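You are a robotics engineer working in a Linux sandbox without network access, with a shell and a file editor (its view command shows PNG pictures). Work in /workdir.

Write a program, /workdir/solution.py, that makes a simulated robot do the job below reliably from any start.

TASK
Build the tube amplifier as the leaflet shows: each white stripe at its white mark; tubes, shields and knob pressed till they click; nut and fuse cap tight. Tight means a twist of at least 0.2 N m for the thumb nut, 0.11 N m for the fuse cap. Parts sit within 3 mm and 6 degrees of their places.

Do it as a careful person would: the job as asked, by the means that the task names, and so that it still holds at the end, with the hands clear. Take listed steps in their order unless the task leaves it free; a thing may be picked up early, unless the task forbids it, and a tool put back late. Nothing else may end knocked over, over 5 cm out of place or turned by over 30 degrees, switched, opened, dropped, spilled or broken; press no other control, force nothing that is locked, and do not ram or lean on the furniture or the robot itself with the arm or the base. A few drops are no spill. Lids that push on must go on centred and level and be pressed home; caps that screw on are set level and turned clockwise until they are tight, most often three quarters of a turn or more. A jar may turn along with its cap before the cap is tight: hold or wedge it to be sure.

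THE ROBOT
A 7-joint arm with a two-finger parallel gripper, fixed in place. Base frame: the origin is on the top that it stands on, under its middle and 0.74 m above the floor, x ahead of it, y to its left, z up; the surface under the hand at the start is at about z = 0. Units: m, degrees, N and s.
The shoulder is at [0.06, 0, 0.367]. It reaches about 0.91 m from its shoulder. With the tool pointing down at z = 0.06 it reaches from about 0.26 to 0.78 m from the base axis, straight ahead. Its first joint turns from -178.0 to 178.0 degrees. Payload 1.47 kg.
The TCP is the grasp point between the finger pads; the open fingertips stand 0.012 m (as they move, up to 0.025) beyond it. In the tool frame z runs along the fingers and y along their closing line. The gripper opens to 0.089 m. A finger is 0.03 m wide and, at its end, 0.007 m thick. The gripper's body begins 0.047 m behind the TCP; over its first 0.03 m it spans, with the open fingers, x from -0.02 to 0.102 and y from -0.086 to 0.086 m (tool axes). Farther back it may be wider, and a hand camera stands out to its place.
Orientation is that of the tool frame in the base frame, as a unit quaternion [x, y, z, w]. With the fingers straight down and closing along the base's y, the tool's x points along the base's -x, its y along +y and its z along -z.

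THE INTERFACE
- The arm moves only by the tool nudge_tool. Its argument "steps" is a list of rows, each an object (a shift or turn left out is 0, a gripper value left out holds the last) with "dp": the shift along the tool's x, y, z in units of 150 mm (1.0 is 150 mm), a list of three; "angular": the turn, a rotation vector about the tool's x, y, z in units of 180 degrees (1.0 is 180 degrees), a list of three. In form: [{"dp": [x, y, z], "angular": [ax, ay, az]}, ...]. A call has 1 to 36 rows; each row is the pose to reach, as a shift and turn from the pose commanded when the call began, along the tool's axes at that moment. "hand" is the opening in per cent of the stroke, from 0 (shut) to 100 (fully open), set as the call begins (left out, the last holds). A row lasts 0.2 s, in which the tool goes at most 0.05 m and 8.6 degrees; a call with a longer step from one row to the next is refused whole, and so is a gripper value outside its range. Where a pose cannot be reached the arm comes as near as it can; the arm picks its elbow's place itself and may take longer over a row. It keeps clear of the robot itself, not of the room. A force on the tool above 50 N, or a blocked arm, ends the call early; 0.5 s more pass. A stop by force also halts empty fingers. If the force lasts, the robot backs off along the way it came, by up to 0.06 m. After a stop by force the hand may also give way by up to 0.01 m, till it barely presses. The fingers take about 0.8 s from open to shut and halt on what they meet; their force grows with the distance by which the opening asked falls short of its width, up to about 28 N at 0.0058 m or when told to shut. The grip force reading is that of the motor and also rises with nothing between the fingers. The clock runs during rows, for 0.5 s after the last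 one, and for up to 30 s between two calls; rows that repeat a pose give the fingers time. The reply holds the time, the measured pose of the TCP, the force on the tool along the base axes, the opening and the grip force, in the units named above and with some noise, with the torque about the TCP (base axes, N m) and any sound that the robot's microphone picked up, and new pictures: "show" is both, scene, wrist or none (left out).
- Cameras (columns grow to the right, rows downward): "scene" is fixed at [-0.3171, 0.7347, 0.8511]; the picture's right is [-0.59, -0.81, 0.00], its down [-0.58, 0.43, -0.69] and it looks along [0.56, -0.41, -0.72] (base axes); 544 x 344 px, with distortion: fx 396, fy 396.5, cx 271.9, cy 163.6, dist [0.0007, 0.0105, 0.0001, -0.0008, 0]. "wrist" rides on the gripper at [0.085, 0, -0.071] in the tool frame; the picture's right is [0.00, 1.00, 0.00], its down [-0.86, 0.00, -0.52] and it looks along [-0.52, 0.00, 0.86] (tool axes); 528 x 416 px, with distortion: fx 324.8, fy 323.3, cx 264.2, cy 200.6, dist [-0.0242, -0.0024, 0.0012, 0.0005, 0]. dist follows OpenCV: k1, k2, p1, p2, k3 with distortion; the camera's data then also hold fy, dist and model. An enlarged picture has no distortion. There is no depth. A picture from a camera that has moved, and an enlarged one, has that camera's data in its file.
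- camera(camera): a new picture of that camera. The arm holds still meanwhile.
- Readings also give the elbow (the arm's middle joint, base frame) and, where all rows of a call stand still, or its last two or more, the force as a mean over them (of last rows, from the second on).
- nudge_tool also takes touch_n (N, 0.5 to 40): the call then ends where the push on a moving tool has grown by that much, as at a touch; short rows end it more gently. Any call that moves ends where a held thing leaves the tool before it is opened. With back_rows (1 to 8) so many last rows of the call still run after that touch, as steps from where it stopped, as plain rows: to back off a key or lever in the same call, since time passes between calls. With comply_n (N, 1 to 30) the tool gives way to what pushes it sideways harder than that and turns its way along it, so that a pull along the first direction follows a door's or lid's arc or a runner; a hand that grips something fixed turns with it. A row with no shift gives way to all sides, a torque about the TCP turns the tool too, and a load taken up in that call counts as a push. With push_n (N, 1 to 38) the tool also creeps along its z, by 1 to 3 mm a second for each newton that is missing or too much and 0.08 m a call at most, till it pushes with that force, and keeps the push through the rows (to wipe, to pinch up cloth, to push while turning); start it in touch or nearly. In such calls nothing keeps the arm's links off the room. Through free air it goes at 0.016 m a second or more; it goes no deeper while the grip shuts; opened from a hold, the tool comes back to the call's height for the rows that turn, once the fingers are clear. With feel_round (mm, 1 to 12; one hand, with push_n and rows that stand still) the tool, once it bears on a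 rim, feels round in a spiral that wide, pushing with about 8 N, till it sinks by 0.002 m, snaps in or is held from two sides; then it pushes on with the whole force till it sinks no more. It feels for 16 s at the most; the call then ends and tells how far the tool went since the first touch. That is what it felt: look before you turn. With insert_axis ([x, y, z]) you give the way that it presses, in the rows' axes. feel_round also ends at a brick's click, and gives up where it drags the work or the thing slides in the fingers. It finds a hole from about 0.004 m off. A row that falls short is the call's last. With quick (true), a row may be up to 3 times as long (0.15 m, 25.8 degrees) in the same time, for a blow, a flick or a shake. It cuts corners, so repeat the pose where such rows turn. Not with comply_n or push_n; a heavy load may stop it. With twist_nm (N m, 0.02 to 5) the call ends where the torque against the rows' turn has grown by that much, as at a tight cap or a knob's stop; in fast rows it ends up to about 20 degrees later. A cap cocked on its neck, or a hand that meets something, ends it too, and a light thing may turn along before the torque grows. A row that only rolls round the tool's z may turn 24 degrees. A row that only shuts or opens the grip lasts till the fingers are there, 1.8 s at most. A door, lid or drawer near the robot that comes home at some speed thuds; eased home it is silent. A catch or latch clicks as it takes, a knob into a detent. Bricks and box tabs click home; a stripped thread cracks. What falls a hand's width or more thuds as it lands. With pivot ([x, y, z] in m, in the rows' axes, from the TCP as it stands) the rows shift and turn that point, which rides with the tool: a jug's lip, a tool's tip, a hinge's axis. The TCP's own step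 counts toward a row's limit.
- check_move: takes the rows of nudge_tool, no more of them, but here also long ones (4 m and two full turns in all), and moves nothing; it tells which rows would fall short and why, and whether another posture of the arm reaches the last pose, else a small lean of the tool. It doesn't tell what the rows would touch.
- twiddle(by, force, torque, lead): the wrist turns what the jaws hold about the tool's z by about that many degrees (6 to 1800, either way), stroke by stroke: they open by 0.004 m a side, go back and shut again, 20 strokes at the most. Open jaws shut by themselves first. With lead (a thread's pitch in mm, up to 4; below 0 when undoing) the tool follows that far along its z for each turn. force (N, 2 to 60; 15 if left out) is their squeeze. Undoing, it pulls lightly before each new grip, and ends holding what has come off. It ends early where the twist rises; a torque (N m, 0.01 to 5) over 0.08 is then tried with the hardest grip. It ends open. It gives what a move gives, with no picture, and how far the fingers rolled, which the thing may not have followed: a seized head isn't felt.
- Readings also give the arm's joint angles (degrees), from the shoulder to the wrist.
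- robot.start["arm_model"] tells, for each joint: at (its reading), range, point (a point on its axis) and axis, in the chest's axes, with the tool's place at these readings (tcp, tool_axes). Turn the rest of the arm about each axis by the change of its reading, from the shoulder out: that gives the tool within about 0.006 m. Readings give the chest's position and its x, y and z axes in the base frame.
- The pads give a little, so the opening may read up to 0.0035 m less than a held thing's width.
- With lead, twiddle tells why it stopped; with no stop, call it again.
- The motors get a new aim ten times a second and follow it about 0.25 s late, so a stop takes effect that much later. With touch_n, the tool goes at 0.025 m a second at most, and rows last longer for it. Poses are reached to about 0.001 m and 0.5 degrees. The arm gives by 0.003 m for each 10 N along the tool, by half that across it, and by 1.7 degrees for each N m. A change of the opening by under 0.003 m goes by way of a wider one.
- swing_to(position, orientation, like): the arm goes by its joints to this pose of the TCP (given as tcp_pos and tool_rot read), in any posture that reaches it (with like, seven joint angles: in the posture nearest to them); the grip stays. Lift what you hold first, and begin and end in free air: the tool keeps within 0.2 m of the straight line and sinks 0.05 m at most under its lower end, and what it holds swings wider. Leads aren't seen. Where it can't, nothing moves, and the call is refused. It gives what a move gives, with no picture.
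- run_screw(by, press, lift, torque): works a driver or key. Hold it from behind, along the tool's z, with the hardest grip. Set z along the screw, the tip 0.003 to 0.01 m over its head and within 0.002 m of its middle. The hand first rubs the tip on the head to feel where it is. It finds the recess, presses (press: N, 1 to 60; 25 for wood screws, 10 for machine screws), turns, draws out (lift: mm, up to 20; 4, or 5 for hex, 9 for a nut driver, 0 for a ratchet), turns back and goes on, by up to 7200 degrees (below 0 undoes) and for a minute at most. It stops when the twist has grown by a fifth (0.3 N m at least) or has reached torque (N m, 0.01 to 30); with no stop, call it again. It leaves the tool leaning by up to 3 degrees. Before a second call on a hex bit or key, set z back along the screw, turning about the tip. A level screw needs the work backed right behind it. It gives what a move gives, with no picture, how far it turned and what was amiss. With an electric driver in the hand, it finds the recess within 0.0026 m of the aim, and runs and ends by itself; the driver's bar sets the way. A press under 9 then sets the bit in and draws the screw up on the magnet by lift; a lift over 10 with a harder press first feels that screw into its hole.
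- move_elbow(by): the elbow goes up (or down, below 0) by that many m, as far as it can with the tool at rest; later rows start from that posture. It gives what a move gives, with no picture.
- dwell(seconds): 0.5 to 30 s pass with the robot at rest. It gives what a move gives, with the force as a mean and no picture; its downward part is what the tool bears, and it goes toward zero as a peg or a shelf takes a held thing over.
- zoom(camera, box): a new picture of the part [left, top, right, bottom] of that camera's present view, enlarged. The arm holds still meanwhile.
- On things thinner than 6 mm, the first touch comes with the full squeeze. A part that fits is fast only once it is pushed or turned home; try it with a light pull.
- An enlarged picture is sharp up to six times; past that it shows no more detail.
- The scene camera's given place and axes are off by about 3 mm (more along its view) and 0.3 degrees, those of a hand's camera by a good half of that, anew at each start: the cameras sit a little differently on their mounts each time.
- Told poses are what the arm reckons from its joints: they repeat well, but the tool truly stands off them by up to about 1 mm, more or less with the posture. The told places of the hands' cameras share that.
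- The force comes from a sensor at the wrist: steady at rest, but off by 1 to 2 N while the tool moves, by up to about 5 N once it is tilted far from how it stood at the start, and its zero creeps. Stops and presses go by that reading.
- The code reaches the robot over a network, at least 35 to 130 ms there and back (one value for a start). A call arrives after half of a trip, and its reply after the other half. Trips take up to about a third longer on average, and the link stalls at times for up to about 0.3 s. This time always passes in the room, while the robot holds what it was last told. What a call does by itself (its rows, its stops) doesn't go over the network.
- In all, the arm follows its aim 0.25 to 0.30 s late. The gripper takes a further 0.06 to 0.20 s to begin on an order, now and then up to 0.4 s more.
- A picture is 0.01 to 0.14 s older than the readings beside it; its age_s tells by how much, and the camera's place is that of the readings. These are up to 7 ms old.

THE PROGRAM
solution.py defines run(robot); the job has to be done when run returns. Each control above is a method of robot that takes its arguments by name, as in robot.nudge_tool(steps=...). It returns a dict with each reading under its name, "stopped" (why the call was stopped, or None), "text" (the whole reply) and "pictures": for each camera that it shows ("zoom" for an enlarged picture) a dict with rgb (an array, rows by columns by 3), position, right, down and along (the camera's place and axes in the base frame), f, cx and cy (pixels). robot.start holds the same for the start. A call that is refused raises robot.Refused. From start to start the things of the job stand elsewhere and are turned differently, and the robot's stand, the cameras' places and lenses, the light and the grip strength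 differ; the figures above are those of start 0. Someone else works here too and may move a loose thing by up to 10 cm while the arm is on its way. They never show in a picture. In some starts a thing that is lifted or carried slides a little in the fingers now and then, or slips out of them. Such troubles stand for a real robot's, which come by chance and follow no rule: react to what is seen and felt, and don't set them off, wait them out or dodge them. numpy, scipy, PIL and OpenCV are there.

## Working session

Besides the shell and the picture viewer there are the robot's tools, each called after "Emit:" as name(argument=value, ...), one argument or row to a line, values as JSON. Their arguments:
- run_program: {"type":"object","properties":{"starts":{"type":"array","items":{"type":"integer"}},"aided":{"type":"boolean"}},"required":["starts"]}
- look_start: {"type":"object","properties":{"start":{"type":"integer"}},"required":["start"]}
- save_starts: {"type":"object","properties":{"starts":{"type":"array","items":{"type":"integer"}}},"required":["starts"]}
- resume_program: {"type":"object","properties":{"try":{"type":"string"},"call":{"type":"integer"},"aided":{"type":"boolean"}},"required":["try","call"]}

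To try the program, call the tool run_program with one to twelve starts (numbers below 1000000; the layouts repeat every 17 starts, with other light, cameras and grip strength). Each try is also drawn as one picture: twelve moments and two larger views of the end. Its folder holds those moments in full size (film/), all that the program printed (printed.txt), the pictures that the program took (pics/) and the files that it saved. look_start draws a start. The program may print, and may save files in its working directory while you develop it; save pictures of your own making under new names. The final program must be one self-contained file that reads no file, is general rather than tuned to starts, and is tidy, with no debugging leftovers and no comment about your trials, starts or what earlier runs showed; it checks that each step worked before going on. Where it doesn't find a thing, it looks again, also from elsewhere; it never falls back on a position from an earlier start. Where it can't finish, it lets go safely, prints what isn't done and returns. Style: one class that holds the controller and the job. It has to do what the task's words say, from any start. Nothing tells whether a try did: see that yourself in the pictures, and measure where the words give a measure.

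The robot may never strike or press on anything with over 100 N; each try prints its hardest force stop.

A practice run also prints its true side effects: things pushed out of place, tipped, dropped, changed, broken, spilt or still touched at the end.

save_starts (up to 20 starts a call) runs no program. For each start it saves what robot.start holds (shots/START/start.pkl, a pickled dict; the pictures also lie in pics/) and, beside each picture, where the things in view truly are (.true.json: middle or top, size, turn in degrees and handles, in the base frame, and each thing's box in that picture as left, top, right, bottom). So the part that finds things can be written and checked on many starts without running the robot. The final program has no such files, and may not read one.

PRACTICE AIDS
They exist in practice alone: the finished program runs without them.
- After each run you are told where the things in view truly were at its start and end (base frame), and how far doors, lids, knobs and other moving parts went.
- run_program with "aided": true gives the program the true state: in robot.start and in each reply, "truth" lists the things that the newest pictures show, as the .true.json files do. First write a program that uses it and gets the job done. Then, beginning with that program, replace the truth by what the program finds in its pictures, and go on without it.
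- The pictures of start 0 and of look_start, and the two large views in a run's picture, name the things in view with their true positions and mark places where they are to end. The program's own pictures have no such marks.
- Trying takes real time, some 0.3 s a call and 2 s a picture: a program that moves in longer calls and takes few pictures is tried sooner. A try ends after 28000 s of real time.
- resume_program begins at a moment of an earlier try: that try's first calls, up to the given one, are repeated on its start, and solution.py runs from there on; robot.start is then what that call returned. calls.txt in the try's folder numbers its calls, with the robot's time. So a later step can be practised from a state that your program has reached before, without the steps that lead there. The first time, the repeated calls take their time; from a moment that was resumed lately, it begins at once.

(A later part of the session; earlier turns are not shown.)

View /workdir/pics/a.png

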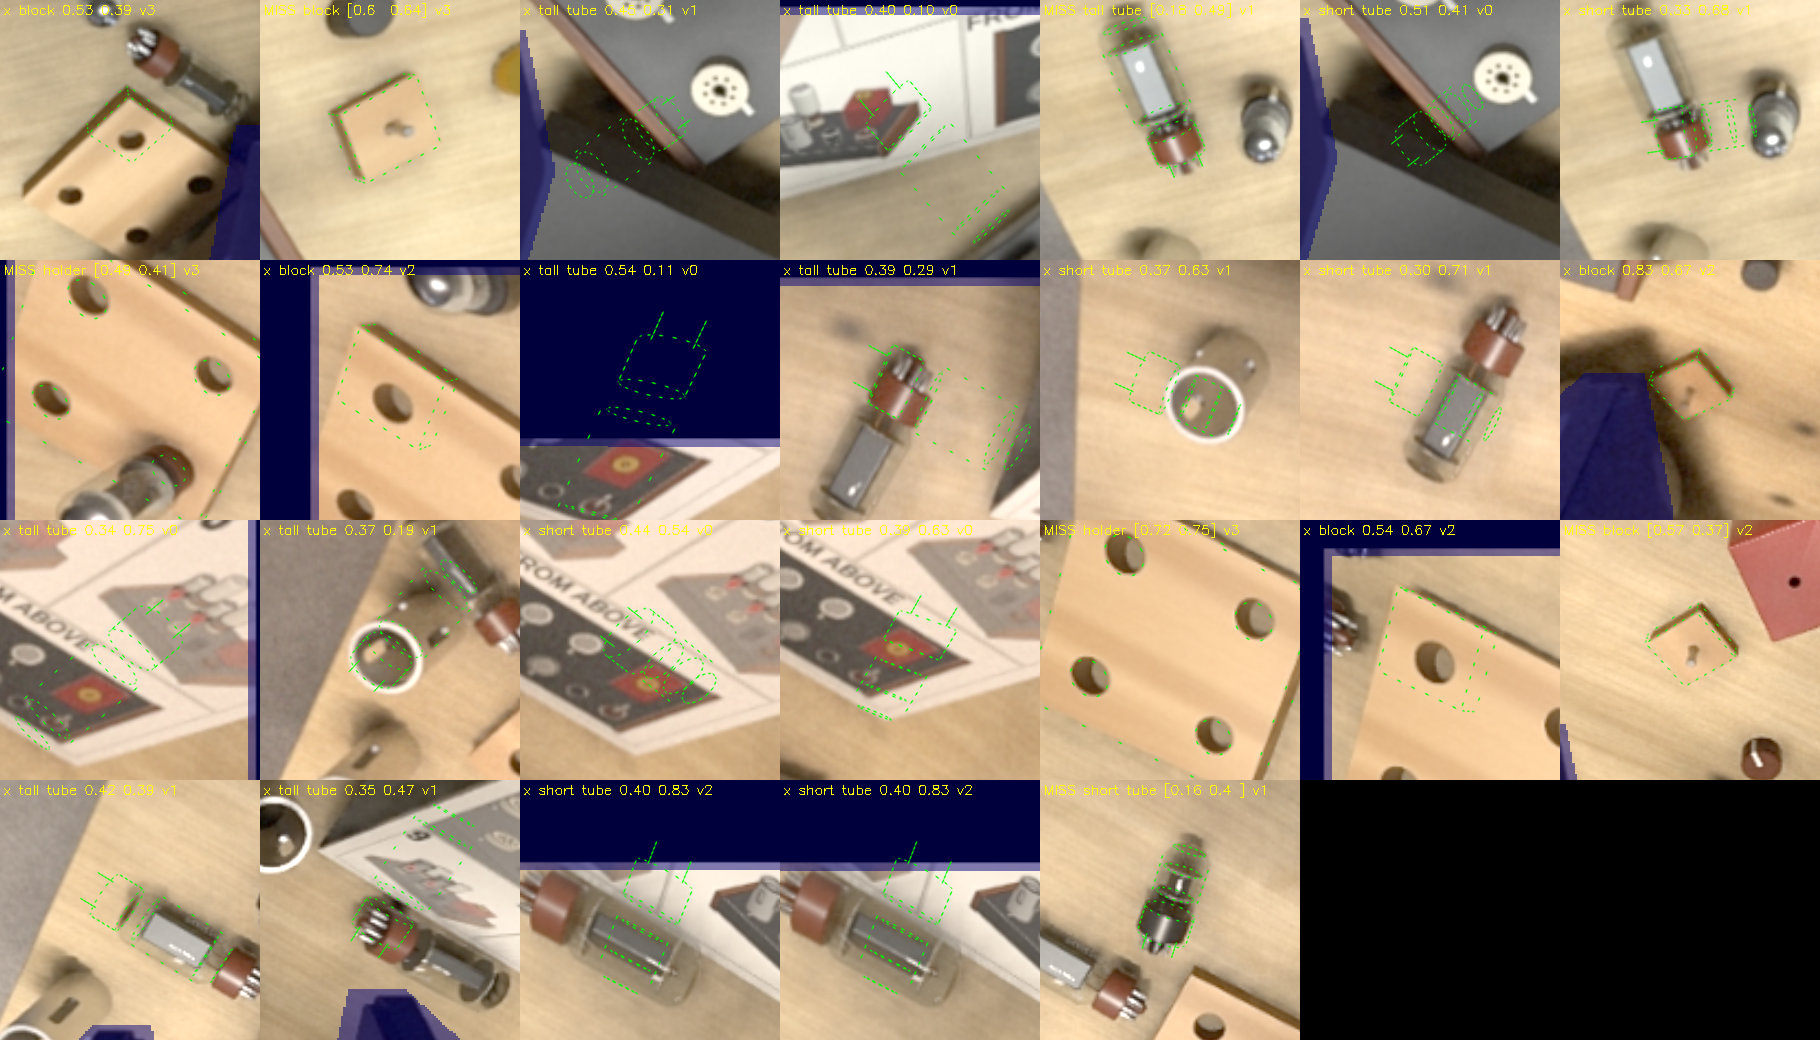

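```bash
cd /workdir && ls src dev runs && wc -l src/* && cat src/a_geometry.py
```

```text
dev:
cal.pkl
cam.py
data.py
e1.py
e2.py
e3.py
e4.py
e5.py
e6.py
kin.py
kin_exp.py
lib0.py
mall.sh
mk.sh
mock.py
mont.py
ov.py
ov2.py
res.py
t1.py
t2.py
t3.py
t4.py
t5.py
t6.py
t7.py
t8.py
tables.pkl
tri.pkl
tri.py
truth.py
v1.py
v2.py
v3.py
v4.py
v5.py
v6.py
v7.py
world.py
x

runs:
002_start0
003_start5
004_start12
005_start3
005_start4
006_start10
007_start3
008_start3
009_start10
010_start12
011_start1
011_start13
011_start15
011_start8
013_start12
013_start29
013_start46
013_start63
014_start21
014_start31
014_start32
015_start32
016_start32
016_start37
016_start38
016_start39
016_start43
016_start47
017_start38
018_start38

src:
a_geometry.py
b_vision.py
c_builder.py
y_aided.py
z_log.py
  365 src/a_geometry.py
  350 src/b_vision.py
  566 src/c_builder.py
   74 src/y_aided.py
   40 src/z_log.py
 1395 total
"""Build the tube amplifier: cover, thumb nut, fuse, fuse cap, knob, tubes and shields.

Things are found by fitting their edges to the pictures. Grasps and routes are chosen with a
sphere model of the arm. Poses are 4 x 4 frames; lengths are in metres, angles in degrees.
A part's frame lies at its foot, with z along its axis and x toward its white stripe.
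"""
import itertools
from types import SimpleNamespace as Record

import cv2
import numpy as np
from scipy.spatial.transform import Rotation

SHOULDER = np.array([.06, 0, .367])
UP = np.array([0, 0, 1.])
STROKE = .089
PLAY = .012
LOOKING = .07
HOVER = .09
TABLE = (.98, .82)
STUD = (.0824, .0358)

# width: between the pads; tips: fingertip height over the foot; mounts: places on the deck;
# mouth and home: height of the foot where it first meets its mount, and when seated;
# repeat: the turn after which the part fits again (0: any).
PARTS = {
    'cover': Record(width=.056, depth=.070, height=.058, tips=.030, repeat=180,
                    mounts=[STUD], mouth=.104, home=.050),
    'thumb nut': Record(width=.027, height=.014, tips=.003, repeat=0, tight=.2, pitch=.001, thread=.006,
                        mounts=[STUD], mouth=.119, home=.108),
    'fuse': Record(width=.006, height=.032, tips=.020, repeat=0,
                   mounts=[(.0468, -.0465)], mouth=.068, home=.052),
    'fuse cap': Record(width=.026, height=.025, tips=.009, repeat=0, tight=.11, pitch=.002, thread=.0065,
                       mounts=[(.0468, -.0465)], mouth=.0696, home=.0625),
    'knob': Record(width=.031, height=.018, tips=.004, repeat=360, mark=90, clicks=True,
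                   mounts=[(.1053, -.0465)], mouth=.064, home=.053),
    'tall tube': Record(width=.035, height=.101, tips=.056, repeat=360, mark=-90, clicks=True,
                        mounts=[(-.0155, .0423), (-.088, .0423)], mouth=.063, home=.0515),
    'short tube': Record(width=.031, height=.073, tips=.038, repeat=360, mark=-90, clicks=True,
                         mounts=[(-.0155, -.0363), (-.088, -.0363)], mouth=.063, home=.0515),
    'shield': Record(width=.039, height=.078, tips=.048, repeat=0, clicks=True,
                     mounts=[(-.0155, -.0363), (-.088, -.0363)], mouth=.1245, home=.050),
}
TRANSFORMER = Record(width=.063, depth=.048, height=.104, tips=.08)


# ---------------------------------------------------------------- frames

def turn(axis, degrees):
    """A turn about 'x', 'y' or 'z'. An array of angles gives a stack of frames."""
    angle = np.radians(degrees)
    frame = np.zeros(np.shape(angle) + (4, 4)) + np.eye(4)
    i, j = {'x': (1, 2), 'y': (2, 0), 'z': (0, 1)}[axis]
    frame[..., i, i] = frame[..., j, j] = np.cos(angle)
    frame[..., j, i], frame[..., i, j] = np.sin(angle), -np.sin(angle)
    return frame


def shift(x=0, y=0, z=0):
    offset = np.stack(np.broadcast_arrays(x, y, z), -1)
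    frame = np.zeros(offset.shape[:-1] + (4, 4)) + np.eye(4)
    frame[..., :3, 3] = offset
    return frame


def spin(vector):
    """The frame of a rotation vector in radians."""
    frame = np.zeros(np.shape(vector)[:-1] + (4, 4)) + np.eye(4)
    frame[..., :3, :3] = Rotation.from_rotvec(vector).as_matrix()
    return frame


def rotation_vector(frame):
    return Rotation.from_matrix(frame[..., :3, :3]).as_rotvec()


def moved(frame, offset):
    """The frame shifted along the base axes."""
    return shift(*np.moveaxis(np.asarray(offset), -1, 0)) @ frame


def inverse(frame):
    return np.linalg.inv(frame)


def apply(frame, points):
    return np.asarray(points) @ np.swapaxes(frame[..., :3, :3], -1, -2) + frame[..., None, :3, 3]


def length(vectors):
    return np.linalg.norm(vectors, axis=-1)


def unit(vectors):
    return vectors / (length(vectors)[..., None] + 1e-12)


def dot(a, b):
    return (a * b).sum(-1)


def heading(vectors):
    return np.degrees(np.arctan2(vectors[..., 1], vectors[..., 0]))


def wrap(degrees):
    return (degrees + 180) % 360 - 180


def is_upright(frame):
    return frame[2, 2] > .7


def middle(thing):
    height = PARTS[thing.kind].height if thing.kind in PARTS else .018
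    return apply(thing.frame, [height / 2 * UP])[0]


def apart(first, second):
    """How far the points of a hand-sized thing lie apart between two frames."""
    probes = [[0, 0, 0], [0, 0, .06], [.04, 0, 0]]
    return length(apply(first, probes) - apply(second, probes)).max()


def line(start, goal, count=30):
    """Frames from start to goal along a straight line, turning evenly."""
    share = np.linspace(0, 1, count)[:, None]
    frames = start @ spin(share * rotation_vector(inverse(start) @ goal))
    frames[:, :3, 3] = start[:3, 3] + share * (goal - start)[:3, 3]
    return frames


# ---------------------------------------------------------------- solids and the arm's model

def prism(frame, size_x, size_y, low, high, corner=0., margin=.012):
    """An upright solid in `frame`; `margin` is the room that the arm likes to leave round it."""
    return Record(into=inverse(frame @ shift(z=(low + high) / 2)), corner=corner, margin=margin,
                  half=np.array([size_x / 2 - corner, size_y / 2 - corner, (high - low) / 2]))


def cylinder(frame, width, low, high, margin=.012):
    return prism(frame, width, width, low, high, width / 2, margin)


def distance(points, solid):
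    """Signed distance of points from a solid."""
    x, y, z = np.moveaxis(np.abs(apply(solid.into, points)) - solid.half, -1, 0)
    flat = np.hypot(np.maximum(x, 0), np.maximum(y, 0)) + np.minimum(np.maximum(x, y), 0)
    flat -= solid.corner
    return np.hypot(np.maximum(flat, 0), np.maximum(z, 0)) + np.minimum(np.maximum(flat, z), 0)


def solid_of(thing):
    if thing.kind in ('block', 'holder'):
        size, height = {'block': (.044, .014), 'holder': (.124, .018)}[thing.kind]
        return prism(thing.frame, size, size, 0, height, margin=.004)
    spec = PARTS[thing.kind]
    if thing.kind == 'cover':
        return prism(thing.frame, spec.width, spec.depth, 0, spec.height)
    return cylinder(thing.frame, spec.width, 0, spec.height)


def chassis_solids(chassis):
    stud = chassis @ shift(*STUD)
    core = [prism(stud, .048, .063, 0, .104, margin=.002), cylinder(stud, .006, 0, .119, .002)]
    for solid in core:
        solid.transformer = True
    return [prism(chassis, .294, .164, 0, .051, margin=.003)] + core


def mount_frame(chassis, spec, mount):
    return chassis @ shift(*mount, spec.home) @ turn('z', getattr(spec, 'mark', 0))


def percent(opening):
    return float(np.clip(100 * opening / STROKE, 0, 100))


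def fingertip(opening):
    """How far the fingertips stand beyond the TCP."""
    return np.sqrt(.055 ** 2 - (opening / 2 - .009) ** 2) - .0299


def hand_spheres(opening):
    """The hand as rows of x, y, z and radius in the tool frame."""
    tip, inner = fingertip(opening), opening / 2
    spheres = [(-.04, 0, -.095, .018), (-.04, 0, -.122, .018), (.091, 0, -.078, .022),
               (.091, 0, -.097, .022), (.05, 0, -.125, .014), (.07, 0, -.11, .014),
               (0, 0, -.072, .025), (0, 0, -.17, .045), (0, 0, -.21, .045), (0, 0, -.25, .05)]
    for side in (-1, 1):
        for back, thick in ((0, .007), (.01, .008), (.02, .013), (.03, .015), (.04, .018),
                            (.05, .026), (.061, .034)):
            spheres += [(x, side * (inner + thick), tip - back, 0) for x in (-.015, 0, .015)]
        spheres += [(x, side * inner, tip - back, 0) for x in (-.015, .015) for back in (0, .02)]
        spheres += [(0, side * (inner + .031), z, .016) for z in (-.057, -.08)]
        spheres += [(0, side * .03, -.072, .025), (0, side * .016, -.105, .038),
                    (0, side * .016, -.135, .038)]
    return np.array(spheres)


def laden_spheres(spec, grip):
    """The hand with a part in it; `grip` is the part's frame in the tool frame."""
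    if hasattr(spec, 'depth'):
        rim = [(x * spec.width / 2, y * spec.depth / 2) for x in (-1, 0, 1) for y in (-1, 0, 1)]
    else:
        rim = spec.width / 2 * turn('z', np.arange(0, 360, 45))[:, :2, 0]
    points = [(x, y, z) for x, y in rim for z in np.linspace(0, spec.height, 4)]
    return np.vstack([hand_spheres(spec.width), np.c_[apply(grip, points), np.zeros(len(points))]])


def forward(joints):
    """The tool's frames for a stack of joint angles."""
    frame = shift(*SHOULDER)
    links = [(0, 0), (0, 0), (0, 0), (.0525, .293), (-.0775, .3425), (0, 0), (-.076, .247)]
    for (x, z), axis, angle in zip(links, 'zyzyzyz', joints.T):
        frame = frame @ shift(x, 0, z) @ turn(axis, angle)
    return frame @ turn('z', 180)


def joints_for(tool):
    """Joint angles that bring the tool to this frame with the elbow up."""
    bearing = heading(tool[:3, 3] - SHOULDER)
    joints = np.array([bearing, 0, 0, 130, 0, 50, wrap(bearing - heading(tool[:3, 0]))])
    trials = np.diag([1, 1, .3, 1, 1, 1, 1])
    for _ in range(16):
        tools = forward(np.vstack([joints, joints + trials]))
        errors = np.c_[(tool - tools)[:, :3, 3], .25 * rotation_vector(tool @ inverse(tools))]
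        slopes = errors[0] - errors[1:]
        step = slopes @ np.linalg.solve(slopes.T @ slopes + 1e-7 * np.eye(6), errors[0]) @ trials
        joints = joints + step / max(1, np.abs(step).max() / 25)
    return wrap(joints + [0, 0, 0, -90, 0, 0, 0]) + [0, 0, 0, 90, 0, 0, 0]


def arm_posture(tools):
    """The elbow-up posture for a stack of tool frames: its strain and the links' spheres."""
    axis = tools[:, :3, 2]
    flange = tools[:, :3, 3] - .247 * axis - SHOULDER
    upper, fore = np.hypot(.0525, .293), np.hypot(.0775, .3425)
    hinge = unit(np.cross(UP, flange))
    for _ in range(10):
        wrist = flange + .076 * unit(np.cross(hinge, axis))
        side, span = unit(np.cross(UP, wrist)), length(wrist)
        outward = np.cross(side, UP)
        fold = np.arccos(np.clip((span ** 2 - upper ** 2 - fore ** 2) / (2 * upper * fore), -1, 1))
        pitch = (np.arctan2(dot(wrist, outward), wrist[:, 2])
                 - np.arctan2(fore * np.sin(fold), upper + fore * np.cos(fold)))
        slope = (pitch + fold + np.arctan2(.0775, .3425))[:, None]
        forearm = np.sin(slope) * outward + np.cos(slope) * UP
        hinge = unit(hinge + unit(np.cross(forearm, axis) + .45 * side))
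    elbow = upper * (np.sin(pitch)[:, None] * outward + np.cos(pitch)[:, None] * UP)
    bend = np.degrees(fold) + 22.9
    twist = np.degrees(np.arccos(np.clip(dot(hinge, side), -1, 1)))
    roll = np.degrees(np.arccos(np.clip(-dot(hinge, tools[:, :3, 1]), -1, 1)))
    strain = (twist / 70) ** 2
    for value, easy, limit in ((bend, 162, 177), (-bend, -65, -40), (twist, 80, 115),
                               (roll, 145, 169), (-length(wrist[:, :2]), -.11, -.06)):
        share = np.maximum(value - easy, 0) / (limit - easy)
        strain = strain + np.where(share < 1, 3 * share ** 2, np.inf)
    links = [(wrist, .05), ((wrist + flange) / 2, .055), (elbow, .07), (elbow - .06 * side, .06)]
    links += [(wrist - back * forearm - aside * hinge, .045) for back, aside in
              ((0, .055), (.06, .06), (.12, .04), (.18, 0), (.25, 0), (.32, 0))]
    trunk = [(0 * side, .062), (.06 * side, .06), (.3 * elbow + .04 * side, .055),
             (.6 * elbow, .055)]

    def stack(spheres):
        return np.stack([c for c, _ in spheres], 1) + SHOULDER, np.array([r for _, r in spheres])

    return strain, stack(links), stack(trunk)


def risk(tools, spheres, solids, most_strain=np.inf):
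    """What it costs to hold the tool at each of these frames; infinite where it cannot be."""
    shape, tools = tools.shape[:-2], tools.reshape(-1, 4, 4)
    strain, (links, link_radii), (trunk, trunk_radii) = arm_posture(tools)
    hand = apply(tools, spheres[:, :3])
    big = (spheres[:, 3] > 0) | (spheres[:, 2] > .025)

    def penalty(gap, margin):
        return np.where(gap > .0015, 6 * np.maximum(1 - gap / margin, 0) ** 2, np.inf)

    # The arm can turn its elbow aside for its own pole, so that only counts as strain.
    strain += 6 * np.clip(.4 - (distance(links, POLE) - link_radii).min(1) / .05, 0, None) ** 2
    gaps = length(hand[:, big, None] - trunk[:, None]) - spheres[big, 3, None] - trunk_radii
    cost = np.minimum(strain, most_strain) + penalty(gaps.min((1, 2)) - .005, .02)
    for solid in solids:
        near = np.isfinite(cost) & (distance(tools[:, :3, 3], solid) < .35)
        gap = (distance(hand[near], solid) - spheres[:, 3]).min(1, initial=1)
        cost[near] += penalty(gap, solid.margin)
        if solid.into is not POLE.into:
            cost += penalty((distance(links, solid) - link_radii).min(1), .04)
    return cost.reshape(shape)


def way_out(tools):
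    """The steepest way up that keeps a part between the open pads."""
    closing = tools[..., :3, 1]
    return unit(UP - closing * closing[..., 2:])


def grasp_options(spec, frame):
    """Tool frames in the part's frame, by yaw and by style, and what each of them costs."""
    yaws = np.arange(0, 360, 90 if hasattr(spec, 'depth') else 10)
    if is_upright(frame):
        tilts = np.array([0, 8, -8, 16, -16, 25, -25, 35, -35])
        angles = np.radians(np.abs(tilts))
        heights, bites = spec.tips + .012 * np.cos(angles) + .015 * np.sin(angles), .012
        costs = (tilts / 16) ** 2
    else:
        slants = np.array([45, 55, 65, 78, 90, 105, 120])
        tilts, shares, bites = map(np.ravel, np.meshgrid(np.r_[slants, -slants],
                                                         (.68, .5, .32), (.012, .005)))
        heights = shares * spec.height
        costs = (tilts / 70) ** 2 + 3 * (.68 - shares) + 2 * (bites < .01)
    grasps = (turn('z', yaws)[:, None] @ shift(z=heights) @ turn('x', 180) @ turn('y', tilts)
              @ shift(z=bites - fingertip(spec.width)))
    tools, hand = frame @ grasps, hand_spheres(spec.width + PLAY)
    tips = np.vstack([hand, hand_spheres(spec.width)])
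    lift = np.maximum(.003 - apply(tools, tips[tips[:, 2] > .01, :3])[..., 2].min(-1), 0)
    grasps = inverse(frame) @ moved(tools, lift[..., None] * way_out(tools))
    body = hand[hand[:, 3] > 0]
    room = distance(apply(grasps, body[:, :3]), cylinder(np.eye(4), spec.width, 0, spec.height))
    good = ((room - body[:, 3]).min(-1) > .003) & (lift < bites - .003 + .25 * bites)
    good &= (tools[..., 2, 2] < -.6) & (np.abs(tools[..., 2, 1]) < .55)
    return yaws, grasps, np.where(good, costs + 12 * tools[..., 2, 1] ** 2, np.inf)


def station_risk(tools, spec, solids, rise, costs=0.):
    """Adds the risk of coming down to a part, or leaving it, at each of these tool frames."""
    worst = np.where(np.isfinite(costs), np.zeros(tools.shape[:-2]), np.inf)
    for height, play in ((0, PLAY), (0, 0), (.015, PLAY), (.035, PLAY), (.06, PLAY), (rise, PLAY)):
        left = np.isfinite(worst)
        if left.any():
            raised = moved(tools[left], height * way_out(tools[left]))
            worst[left] = np.maximum(worst[left],
                                     risk(raised, hand_spheres(spec.width + play), solids))
    return costs + worst


def stroke_cost(costs):
    """What screwing adds at each yaw: it needs a wide free run, most of it still ahead."""
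    free = costs < costs.min(0) + 4
    ahead, behind = (np.cumprod([np.roll(free, sense * k, 0) for k in range(33)], 0).sum(0) * 10
                     for sense in (1, -1))
    return 300 / np.clip(ahead + behind - 20, 1, 320) + 60 / (ahead + 1)


def mounting_cost(chassis):
    """How awkward the whole job is with the chassis standing at this frame."""
    total, solids = 0, STAND + chassis_solids(chassis)
    for kind, spec in PARTS.items():
        for mount in spec.mounts:
            target = mount_frame(chassis, spec, mount)
            _, grasps, costs = grasp_options(spec, target)
            costs = station_risk(target @ grasps, spec, solids, spec.mouth - spec.home + .06, costs)
            if hasattr(spec, 'tight'):
                costs += stroke_cost(costs)
            total += min(costs.min(), 40) ** 2 / 8
            solids = solids + [solid_of(Record(kind=kind, frame=target))] * (kind != 'fuse') * (
                kind != 'short tube')
    return total


POLE = cylinder(shift(-.095, .17), .075, .1, 2, margin=.03)
STAND = [POLE, prism(shift(.0025, .0485), .283, .361, .06, .104, margin=.015),
         cylinder(shift(.06), .14, 0, .115), cylinder(shift(.06), .11, .1, .33, margin=.02)]
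```

```bash
cd /workdir && cat src/b_vision.py
```

```text
# ---------------------------------------------------------------- pictures

CAMERA = shift(.085, 0, -.071) @ turn('y', -31.17) @ turn('z', 90)


def project(view, points):
    """Pixel places of points, and their depths."""
    x, y, depth = np.moveaxis(apply(view.into, points), -1, 0)
    depth = np.maximum(depth, 1e-3)
    return np.stack([x, y], -1) / depth[..., None] * view.focal + view.centre, depth


def sample(image, pixels, outside=0.):
    """The image's values at these pixel places."""
    flat = pixels.reshape(-1, 2).astype(np.float32)
    grid = np.resize(flat, (len(flat) // 1000 + 1, 1000, 2))
    values = cv2.remap(image, grid, None, cv2.INTER_LINEAR, borderValue=(outside,) * 4)
    values = values.reshape((-1,) + image.shape[2:])[:len(flat)]
    return values.reshape(pixels.shape[:-1] + image.shape[2:])


def make_view(picture, correction=np.eye(4)):
    """A picture without distortion, with its camera's frame."""
    focal = np.array([picture['f'], picture.get('fy', picture['f'])])
    centre = np.array([picture['cx'], picture['cy']])
    rgb = np.asarray(picture['rgb'], np.float32)
    seen = np.ones(rgb.shape[:2], np.float32)
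    if picture.get('dist') is not None:
        matrix = np.array([[focal[0], 0, centre[0]], [0, focal[1], centre[1]], [0, 0, 1]])
        rgb, seen = (cv2.undistort(image, matrix, np.array(picture['dist'], float))
                     for image in (rgb, seen))
    frame = shift(*picture['position'])
    frame[:3, :3] = Rotation.from_matrix(
        np.column_stack([picture[key] for key in ('right', 'down', 'along')])).as_matrix()
    frame = frame @ correction
    red, green, blue = np.moveaxis(np.log(blur(rgb, .6) + 8), -1, 0)
    inside = cv2.erode(np.uint8(seen > .99), np.ones((5, 5)), borderValue=0)
    return Record(rgb=rgb, tone=np.dstack([red - green, blue - green, green]), frame=frame,
                  into=inverse(frame), focal=focal, centre=centre, size=np.array(seen.shape[::-1]),
                  limit=np.float32(9 * inside), wood=np.zeros(2), layers={})


def blur(image, sigma):
    return cv2.GaussianBlur(image, (0, 0), sigma)


def mask_hand(view, tool, opening):
    """Mark the part of the view that the fingers hide."""
    tip = fingertip(opening)
    for side in (-1, 1):
        for sections in (((0, .007), (.022, .012), (.058, .028)), ((.055, .04), (.075, .045))):
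            corners = [(x, side * (opening / 2 + y), tip - back) for back, thick in sections
                       for x in (-.015, .016) for y in (-.001, thick)]
            outline = cv2.convexHull(np.int32(project(view, apply(tool, corners))[0]))
            cv2.fillConvexPoly(view.limit, outline, 0)
    view.limit = cv2.erode(view.limit, np.ones((5, 5)))


def mask_solids(view, solids):
    """Note how far the camera sees at each pixel before a solid is in the way."""
    columns, rows = np.meshgrid(*(np.arange(1.5, size, 4) for size in view.size))
    rays = np.dstack([(np.dstack([columns, rows]) - view.centre) / view.focal, 1 + 0 * rows])
    nearest = np.full(rows.shape, 9.)
    for solid in solids:
        local = solid.into @ view.frame
        half, ways = solid.half + [solid.corner, solid.corner, 0], rays @ local[:3, :3].T + 1e-9
        walls = [(side * half - local[:3, 3]) / ways for side in (-1, 1)]
        enter, leave = np.minimum(*walls).max(-1), np.maximum(*walls).min(-1)
        nearest = np.minimum(nearest, np.where((0 < enter) & (enter < leave), enter + .004, 9))
    view.limit = np.minimum(view.limit, cv2.resize(np.float32(nearest), view.limit.shape[::-1],
                                                   interpolation=cv2.INTER_NEAREST))


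def layers(view, grain):
    """The view's edges, as doubled directions, and its colours, at a grain given in pixels."""
    grain = 2 ** (max(round(2 * np.log2(grain)), -1) / 2)
    if grain not in view.layers:
        sigma = max(.7, grain / 2)
        tone = blur(view.tone, sigma)
        across, down = (cv2.Sobel(tone, -1, *order) * np.float32([2.5, 2, 1]) * sigma ** .5 / 8
                        for order in ((1, 0), (0, 1)))
        xx, yy, xy = dot(across, across), dot(down, down), dot(across, down)
        contrast = blur(xx + yy, 2 * sigma) + .035 ** 2
        edges = blur(np.dstack([xx - yy, 2 * xy]) / contrast[..., None], .8 * grain)
        view.layers[grain] = [np.float32(np.dstack([image, view.limit]))
                              for image in (edges, tone[..., :2] - view.wood)]
    return view.layers[grain]


# Shapes are given in millimetres. An edge sample is a row of: place, the stretch of edge that it
# stands for, and the normals of the two faces that meet there. A paint sample is a row of: place,
# normal, and how the colour differs from the table's wood (log of red and of blue over green).
GREY, BRASS, RED, BROWN, BEECH, CREAM = (
    (-.14, .27), (.11, -.7), (.55, .17), (.28, .1), (.08, 0), (-.07, .16))


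def edge(start, end, first=UP, second=UP, weight=1., count=6):
    stretch = (np.array(end) - start) / count
    return [[*(start + (k + .5) * stretch), *(weight * stretch), *first, *second]
            for k in range(count)]


def ring(radius, z, first=UP, second=None, weight=1., at=(0, 0), count=16):
    """A circle where a flat face meets the round side, or else the second face."""
    return [[*(radius * out + [*at, z]), *(weight * 2 * np.pi * radius / count * along), *first,
             *(out if second is None else second)]
            for out, along, _ in turn('z', np.arange(count) * 360 / count)[:, :3, :3].swapaxes(1, 2)]


def flanks(radius, low, high, weight=1.):
    """The outline of a round side, for an eye toward x."""
    return [row for y in (-radius, radius) for row in edge(
        (.09 * radius, y, low), (.09 * radius, y, high), (1, 0, 0), (1, 0, 0), weight, 5)]


def drum(radius, low, high, weight=1.):
    return (ring(radius, low, -UP, weight=weight) + flanks(radius, low, high, weight)
            + ring(radius, high, weight=weight))


def cuboid(size_x, size_y, low, high, at=(0, 0), weight=1.):
    half, rows = np.array([size_x, size_y, 0]) / 2, []
    for out, along, _ in turn('z', np.arange(0, 360, 90))[:, :3, :3].swapaxes(1, 2):
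        first, last = ((out + side * along) * half + [*at, 0] for side in (-1, 1))
        rows += edge(first + high * UP, last + high * UP, out, UP, weight)
        rows += edge(first + low * UP, last + low * UP, out, -UP, weight / 2, 3)
        rows += edge(last + low * UP, last + high * UP, out, along, weight, 3)
    return rows


def top_paint(colour, radius, z, at=(0, 0), count=4, face=UP):
    return [[*(radius * out + [*at, z]), *face, *colour]
            for out in turn('z', 45 + np.arange(count) * 360 / count)[:, :3, 0]]


def side_paint(colour, radius, *heights):
    return [[*(radius * out + z * UP), *(out - .4 * np.array([1, 0, 0])), *colour]
            for z in heights for out in turn('z', [-35, 35])[:, :3, 0]]


def shape(edges, paint, key, is_round=True):
    """`key` is the height of a spot on the axis near which the thing always shows edges."""
    edges, paint = np.array(edges, float), np.array(paint, float)
    edges[:, :6] /= 1000
    paint[:, :3] /= 1000
    return Record(edges=edges, paint=paint, key=key / 1000, is_round=is_round,
                  total=length(edges[:, 3:6]).sum())


def tube(glass, micas, getter, base):
    edges = (drum(15.4, 13.3, 30.5) + flanks(glass, 39, getter[1] - 6, .4)
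             + flanks(9.5, 2, 13, .3) + ring(*getter, UP, -UP, 1.5))
    for z in micas:
        edges += ring(glass - 2.5, z, UP, -UP, .7)
    paint = top_paint(GREY, 4, getter[1] + 3) + side_paint(GREY, 4, *np.linspace(*micas, 4)[1:3])
    return shape(edges, paint + (side_paint(base, 15.4, 17, 24) if base else []), 31)


def chassis_shape(taken=()):
    """The chassis without the mounts that are taken."""
    def is_free(at):
        return all(length(np.array(at) - 1000 * np.array(mount)) > 5 for mount in taken)

    edges, paint = cuboid(269, 158.4, 49.9, 50, (.5, 0), .4), []
    for x, y in 1000 * np.array(PARTS['tall tube'].mounts + PARTS['short tube'].mounts):
        edges += cuboid(4.3, 9.3, 49.9, 50, (x, y - 25.9))[::2]
        if is_free((x, y)):
            edges += ring(16.7, 63, UP, UP, 2, (x, y))
            paint += top_paint(CREAM, 13, 63, (x, y))
    if is_free((46.8, -46.5)):
        edges += ring(8, 68.6, UP, UP, 2, (46.8, -46.5))
    size = (47, 61, 50, 104) if is_free((82.4, 35.8)) else (55, 69, 50, 108)
    edges += cuboid(*size, (82.4, 35.8), .3) + cuboid(4.3, 9.3, 49.9, 50, (105.2, -23))
    return shape(edges, paint + top_paint(GREY, 15, 50, (-52, 3)), 63, False)


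HOLES = [(x, y) for x in (-35, 35) for y in (-35, 35)]
SHAPES = {
    'cover': shape(cuboid(55, 69, 0, 57.6) + ring(3.6, 58, UP, UP, 2),
                   top_paint(RED, 24, 58, count=8), 58, False),
    'thumb nut': shape(drum(13.6, 3.3, 13.8) + ring(3.4, 13.8, UP, UP, count=8),
                       top_paint(BRASS, 8, 14) + top_paint(BRASS, 8, 0, face=-UP), 14),
    'fuse': shape(drum(3.1, 25.7, 31.4) + flanks(3, 14, 25) + ring(2.5, 32, UP, UP),
                  top_paint(GREY, 0, 32, count=1), 30),
    'fuse cap': shape(drum(12.7, 0, 23.7) + ring(11.5, 25, UP, UP, .5), top_paint(GREY, 7, 25), 25),
    'knob': shape(drum(15.4, 0, 16.7) + ring(14.2, 18, UP, UP, .5),
                  top_paint(BROWN, 9, 18) + side_paint(BROWN, 15, 8), 18),
    'tall tube': tube(17.7, (41.8, 85.2), (12.9, 96.8), BROWN),
    'short tube': tube(14.2, (41.3, 57), (9.9, 70), None),
    'shield': shape(ring(19.9, 77.6) + ring(17, 78, UP, UP) + flanks(19.8, 0, 78, .5)
                    + ring(19.9, 0, -UP, weight=.5), top_paint(GREY, 18.4, 78, count=8), 78),
    'block': shape(cuboid(44, 44, 0, 14), top_paint(BEECH, 20, 14, count=8), 14, False),
    'holder': shape(cuboid(124, 124, 0, 18) + [row for hole in HOLES
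                                               for row in ring(9.8, 18, UP, UP, 1.5, hole, 8)],
                    top_paint(BEECH, 22, 18, count=8) + top_paint(BEECH, 72, 18), 18, False),
    'chassis': chassis_shape(),
}


def match(form, frames, views, grain):
    """How well the views show the shape at each of these frames: by its edges, by its colours."""
    if frames[..., 0, 0].size > 4000:
        chunks = np.array_split(frames.reshape(-1, 4, 4), frames[..., 0, 0].size // 3000 + 1)
        scores = np.hstack([match(form, chunk, views, grain) for chunk in chunks])
        return scores.reshape((2,) + frames.shape[:-2])
    stack, sums = frames.reshape(-1, 4, 4), np.zeros((4, frames[..., 0, 0].size))
    for view in views:
        pixels, depths = project(view, stack[:, :3, 3] + form.key * stack[:, :3, 2])
        near = (np.abs(pixels - view.size / 2) < view.size / 2
                + .04 * view.focal / np.maximum(depths, .1)[:, None]).all(-1) & (depths > .04)
        if not near.any():
            continue
        poses = stack[near]
        eyes = dot(poses[:, :3, :3].swapaxes(1, 2), (view.frame - poses)[:, None, :3, 3])
        if form.is_round:
            poses = poses @ turn('z', heading(eyes))
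            eyes = np.c_[length(eyes[:, :2]), 0 * eyes[:, 1], eyes[:, 2]]
        lens = np.c_[np.diag(view.focal), view.centre]
        lens = np.float32(np.vstack([lens, UP]) @ (view.into @ poses)[:, :3]).swapaxes(0, 1)
        maps = layers(view, grain * view.focal[0] / np.median(depths[near]))

        def facing(places, normals):
            return np.float32(eyes) @ np.float32(normals.T) > dot(places, normals)

        def look(image, places):
            x, y, depth = lens @ np.float32(np.c_[places, np.ones(len(places))].T)
            depth = np.maximum(depth, .01)
            x, y = x / depth, y / depth
            first, second, limit = cv2.split(cv2.remap(image, x, y, cv2.INTER_LINEAR))
            return x, y, first, second, depth < limit

        places, stretches, *normals = np.split(form.edges, 4, 1)
        x, y, even, odd, seen = look(maps[0], places)
        dx, dy, dz = lens[..., :3] @ np.float32(stretches.T / view.focal[0])
        dx, dy = dx - x * dz, dy - y * dz
        size = np.sqrt(dx * dx + dy * dy) + 1e-9
        seen &= facing(places, normals[0]) | facing(places, normals[1])
        sums[0, near] += (seen * (even * (dy * dy - dx * dx) - 2 * odd * dx * dy) / size).sum(1)
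        sums[1, near] += (seen * size).sum(1)
        places, normals, colours = np.split(form.paint, [3, 6], 1)
        *_, red, blue, seen = look(maps[1], places)
        seen &= facing(places, normals)
        a, b = np.float32(colours.T / dot(colours, colours))
        alike = np.clip(1.5 * (red * a + blue * b), -.5, 1) - np.abs(red * b - blue * a).clip(.3, 1.3)
        sums[2, near] += (seen * (alike + .3)).sum(1)
        sums[3, near] += seen.sum(1)
    scores = sums[::2] / (sums[1::2] + [[.15 * form.total], [.2 * len(form.paint)]])
    return scores.reshape((2,) + frames.shape[:-2])


def refine(form, frames, views, freedom, grains, axes=None):
    """Fit a stack of frames to the views. Returns the frames and their scores.

    `freedom` holds the first steps along and about x, y and z, in the base's or in other `axes`.
    """
    random, axes = np.random.default_rng(0), np.eye(3) if axes is None else axes[:3, :3]
    pivots = shift(*(frames[:, :3, 3] + form.key * frames[:, :3, 2]).T)[:, None]
    steps = np.diag(np.r_[freedom[:3], np.radians(freedom[3:])])
    mean, spread = np.zeros((len(frames), 1, 6)), np.array([steps] * len(frames))
    count = 25 * np.count_nonzero(freedom)
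    weights = np.log(count // 5 + .5) - np.log(np.arange(1, count // 5 + 1))
    weights = (weights / weights.sum())[:, None]

    def placed(changes):
        turns = spin((changes[..., 3:] @ axes.T).reshape(-1, 3)).reshape(changes.shape[:2] + (4, 4))
        return moved(pivots @ turns @ inverse(pivots) @ frames[:, None], changes[..., :3] @ axes.T)

    for grain in np.repeat(grains, 3):
        trials = random.normal(size=(count, spread.shape[1])) @ spread
        edges, colours = match(form, placed(mean + trials), views, grain)
        order = np.argsort(-edges - .1 * colours, 1)[:, :len(weights), None]
        best = np.take_along_axis(trials, order, 1)
        mean = mean + (weights * best).sum(1, keepdims=True)
        spread = np.concatenate([.9 * np.sqrt(weights) * best, .4 * spread], 1)
    frames = placed(mean)[:, 0]
    return frames, match(form, frames, views, .001)


def resting_frames(kind, lying):
    """The ways in which a thing rests on a flat place, with its key spot over the origin."""
    form = SHAPES[kind]
    if not lying:
        return turn('z', np.arange(0, 1 if form.is_round else 180 if kind == 'cover' else 90, 9.))
    slope = 93 if kind == 'short tube' else 90
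    return (shift(z=PARTS[kind].width / 2) @ turn('z', np.arange(0, 360, 10.)) @ turn('y', slope)
            @ shift(z=-form.key))


def detect(kind, lying, places, views, count):
    """The likeliest things of a kind that rest on these places."""
    form, rests = SHAPES[kind], resting_frames(kind, lying)
    if len(places) * len(rests) > 30000:
        keys, busy, seen = places + apply(rests[0], [form.key * UP]), 0, .2
        for view in views:
            pixels, depths = project(view, keys)
            edges = layers(view, .001 * view.focal[0] / np.median(depths))[0]
            energy = blur(length(edges[..., :2]), .011 * view.focal[0] / np.median(depths))
            visible = depths < sample(view.limit, pixels)
            busy, seen = busy + visible * sample(energy, pixels), seen + visible
        places = places[np.argsort(-busy / seen)[:max(len(places) // 8, 30000 // len(rests))]]
    frames = shift(*places.T)[:, None] @ rests
    edges, colours = match(form, frames, views, .0025)
    scores, chosen = edges + .12 * colours, []
    while len(chosen) < count and scores.max() > 0:
        place, rest = np.unravel_index(scores.argmax(), scores.shape)
        chosen.append(frames[place, rest])
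        alike = dot(rests[:, :3, 2], rests[rest, :3, 2]) > .8
        scores[np.ix_(length(places - places[place]) < .012, alike)] = 0
    if not chosen:
        return []
    frames, scores = refine(form, np.array(chosen), views,
                            [.002, .002, 0, 0, 0, 4 * (len(rests) > 1)], (.002, .001))
    return [Record(kind=kind, frame=frame, scores=score) for frame, score in zip(frames, scores.T)]


def blocked(points, eye, solids):
    """Which points are hidden from the eye."""
    steps = np.geomspace(.002, .3, 36)[:, None, None]
    way = eye - points
    rays = points + np.minimum(steps, length(way)[:, None] - .03) * unit(way)
    hidden = np.zeros(len(points), bool)
    for solid in solids:
        hidden |= (distance(rays, solid) < -.0005).any(0)
    return hidden


def find_table(views, chassis):
    """The frame of the table top, which carries the chassis near its middle."""
    step = .005
    ticks = np.arange(-120, 121) * step
    grid = np.stack([*np.meshgrid(ticks, ticks), np.zeros((len(ticks),) * 2)], -1)
    warmth = [cv2.GaussianBlur(view.rgb @ np.float32([1, 1, -2]), (0, 0), 1) for view in views]
    best = (-np.inf, None)
    for yaw in range(-36, 37):
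        frame, profiles = chassis @ turn('z', yaw), np.zeros((2, len(ticks) - 4))
        for view, image in zip(views, warmth):
            top = sample(image, project(view, apply(frame, grid))[0], np.nan)
            for profile, part in zip(profiles, (top, top.T)):
                profile += np.nan_to_num(part[:, :-4] - part[:, 4:]).clip(-30, 30).sum(0)
        score, middle = 0, []
        for profile, size in zip(profiles, TABLE):
            span = round(size / step)
            centres = ticks[2:-2 - span] + size / 2
            fit = np.where(np.abs(centres) < .1, profile[span:] - profile[:-span], -np.inf)
            score += fit.max()
            middle.append(centres[fit.argmax()])
        best = max(best, (score, frame @ shift(*middle)), key=lambda entry: entry[0])
    return best[1]
```

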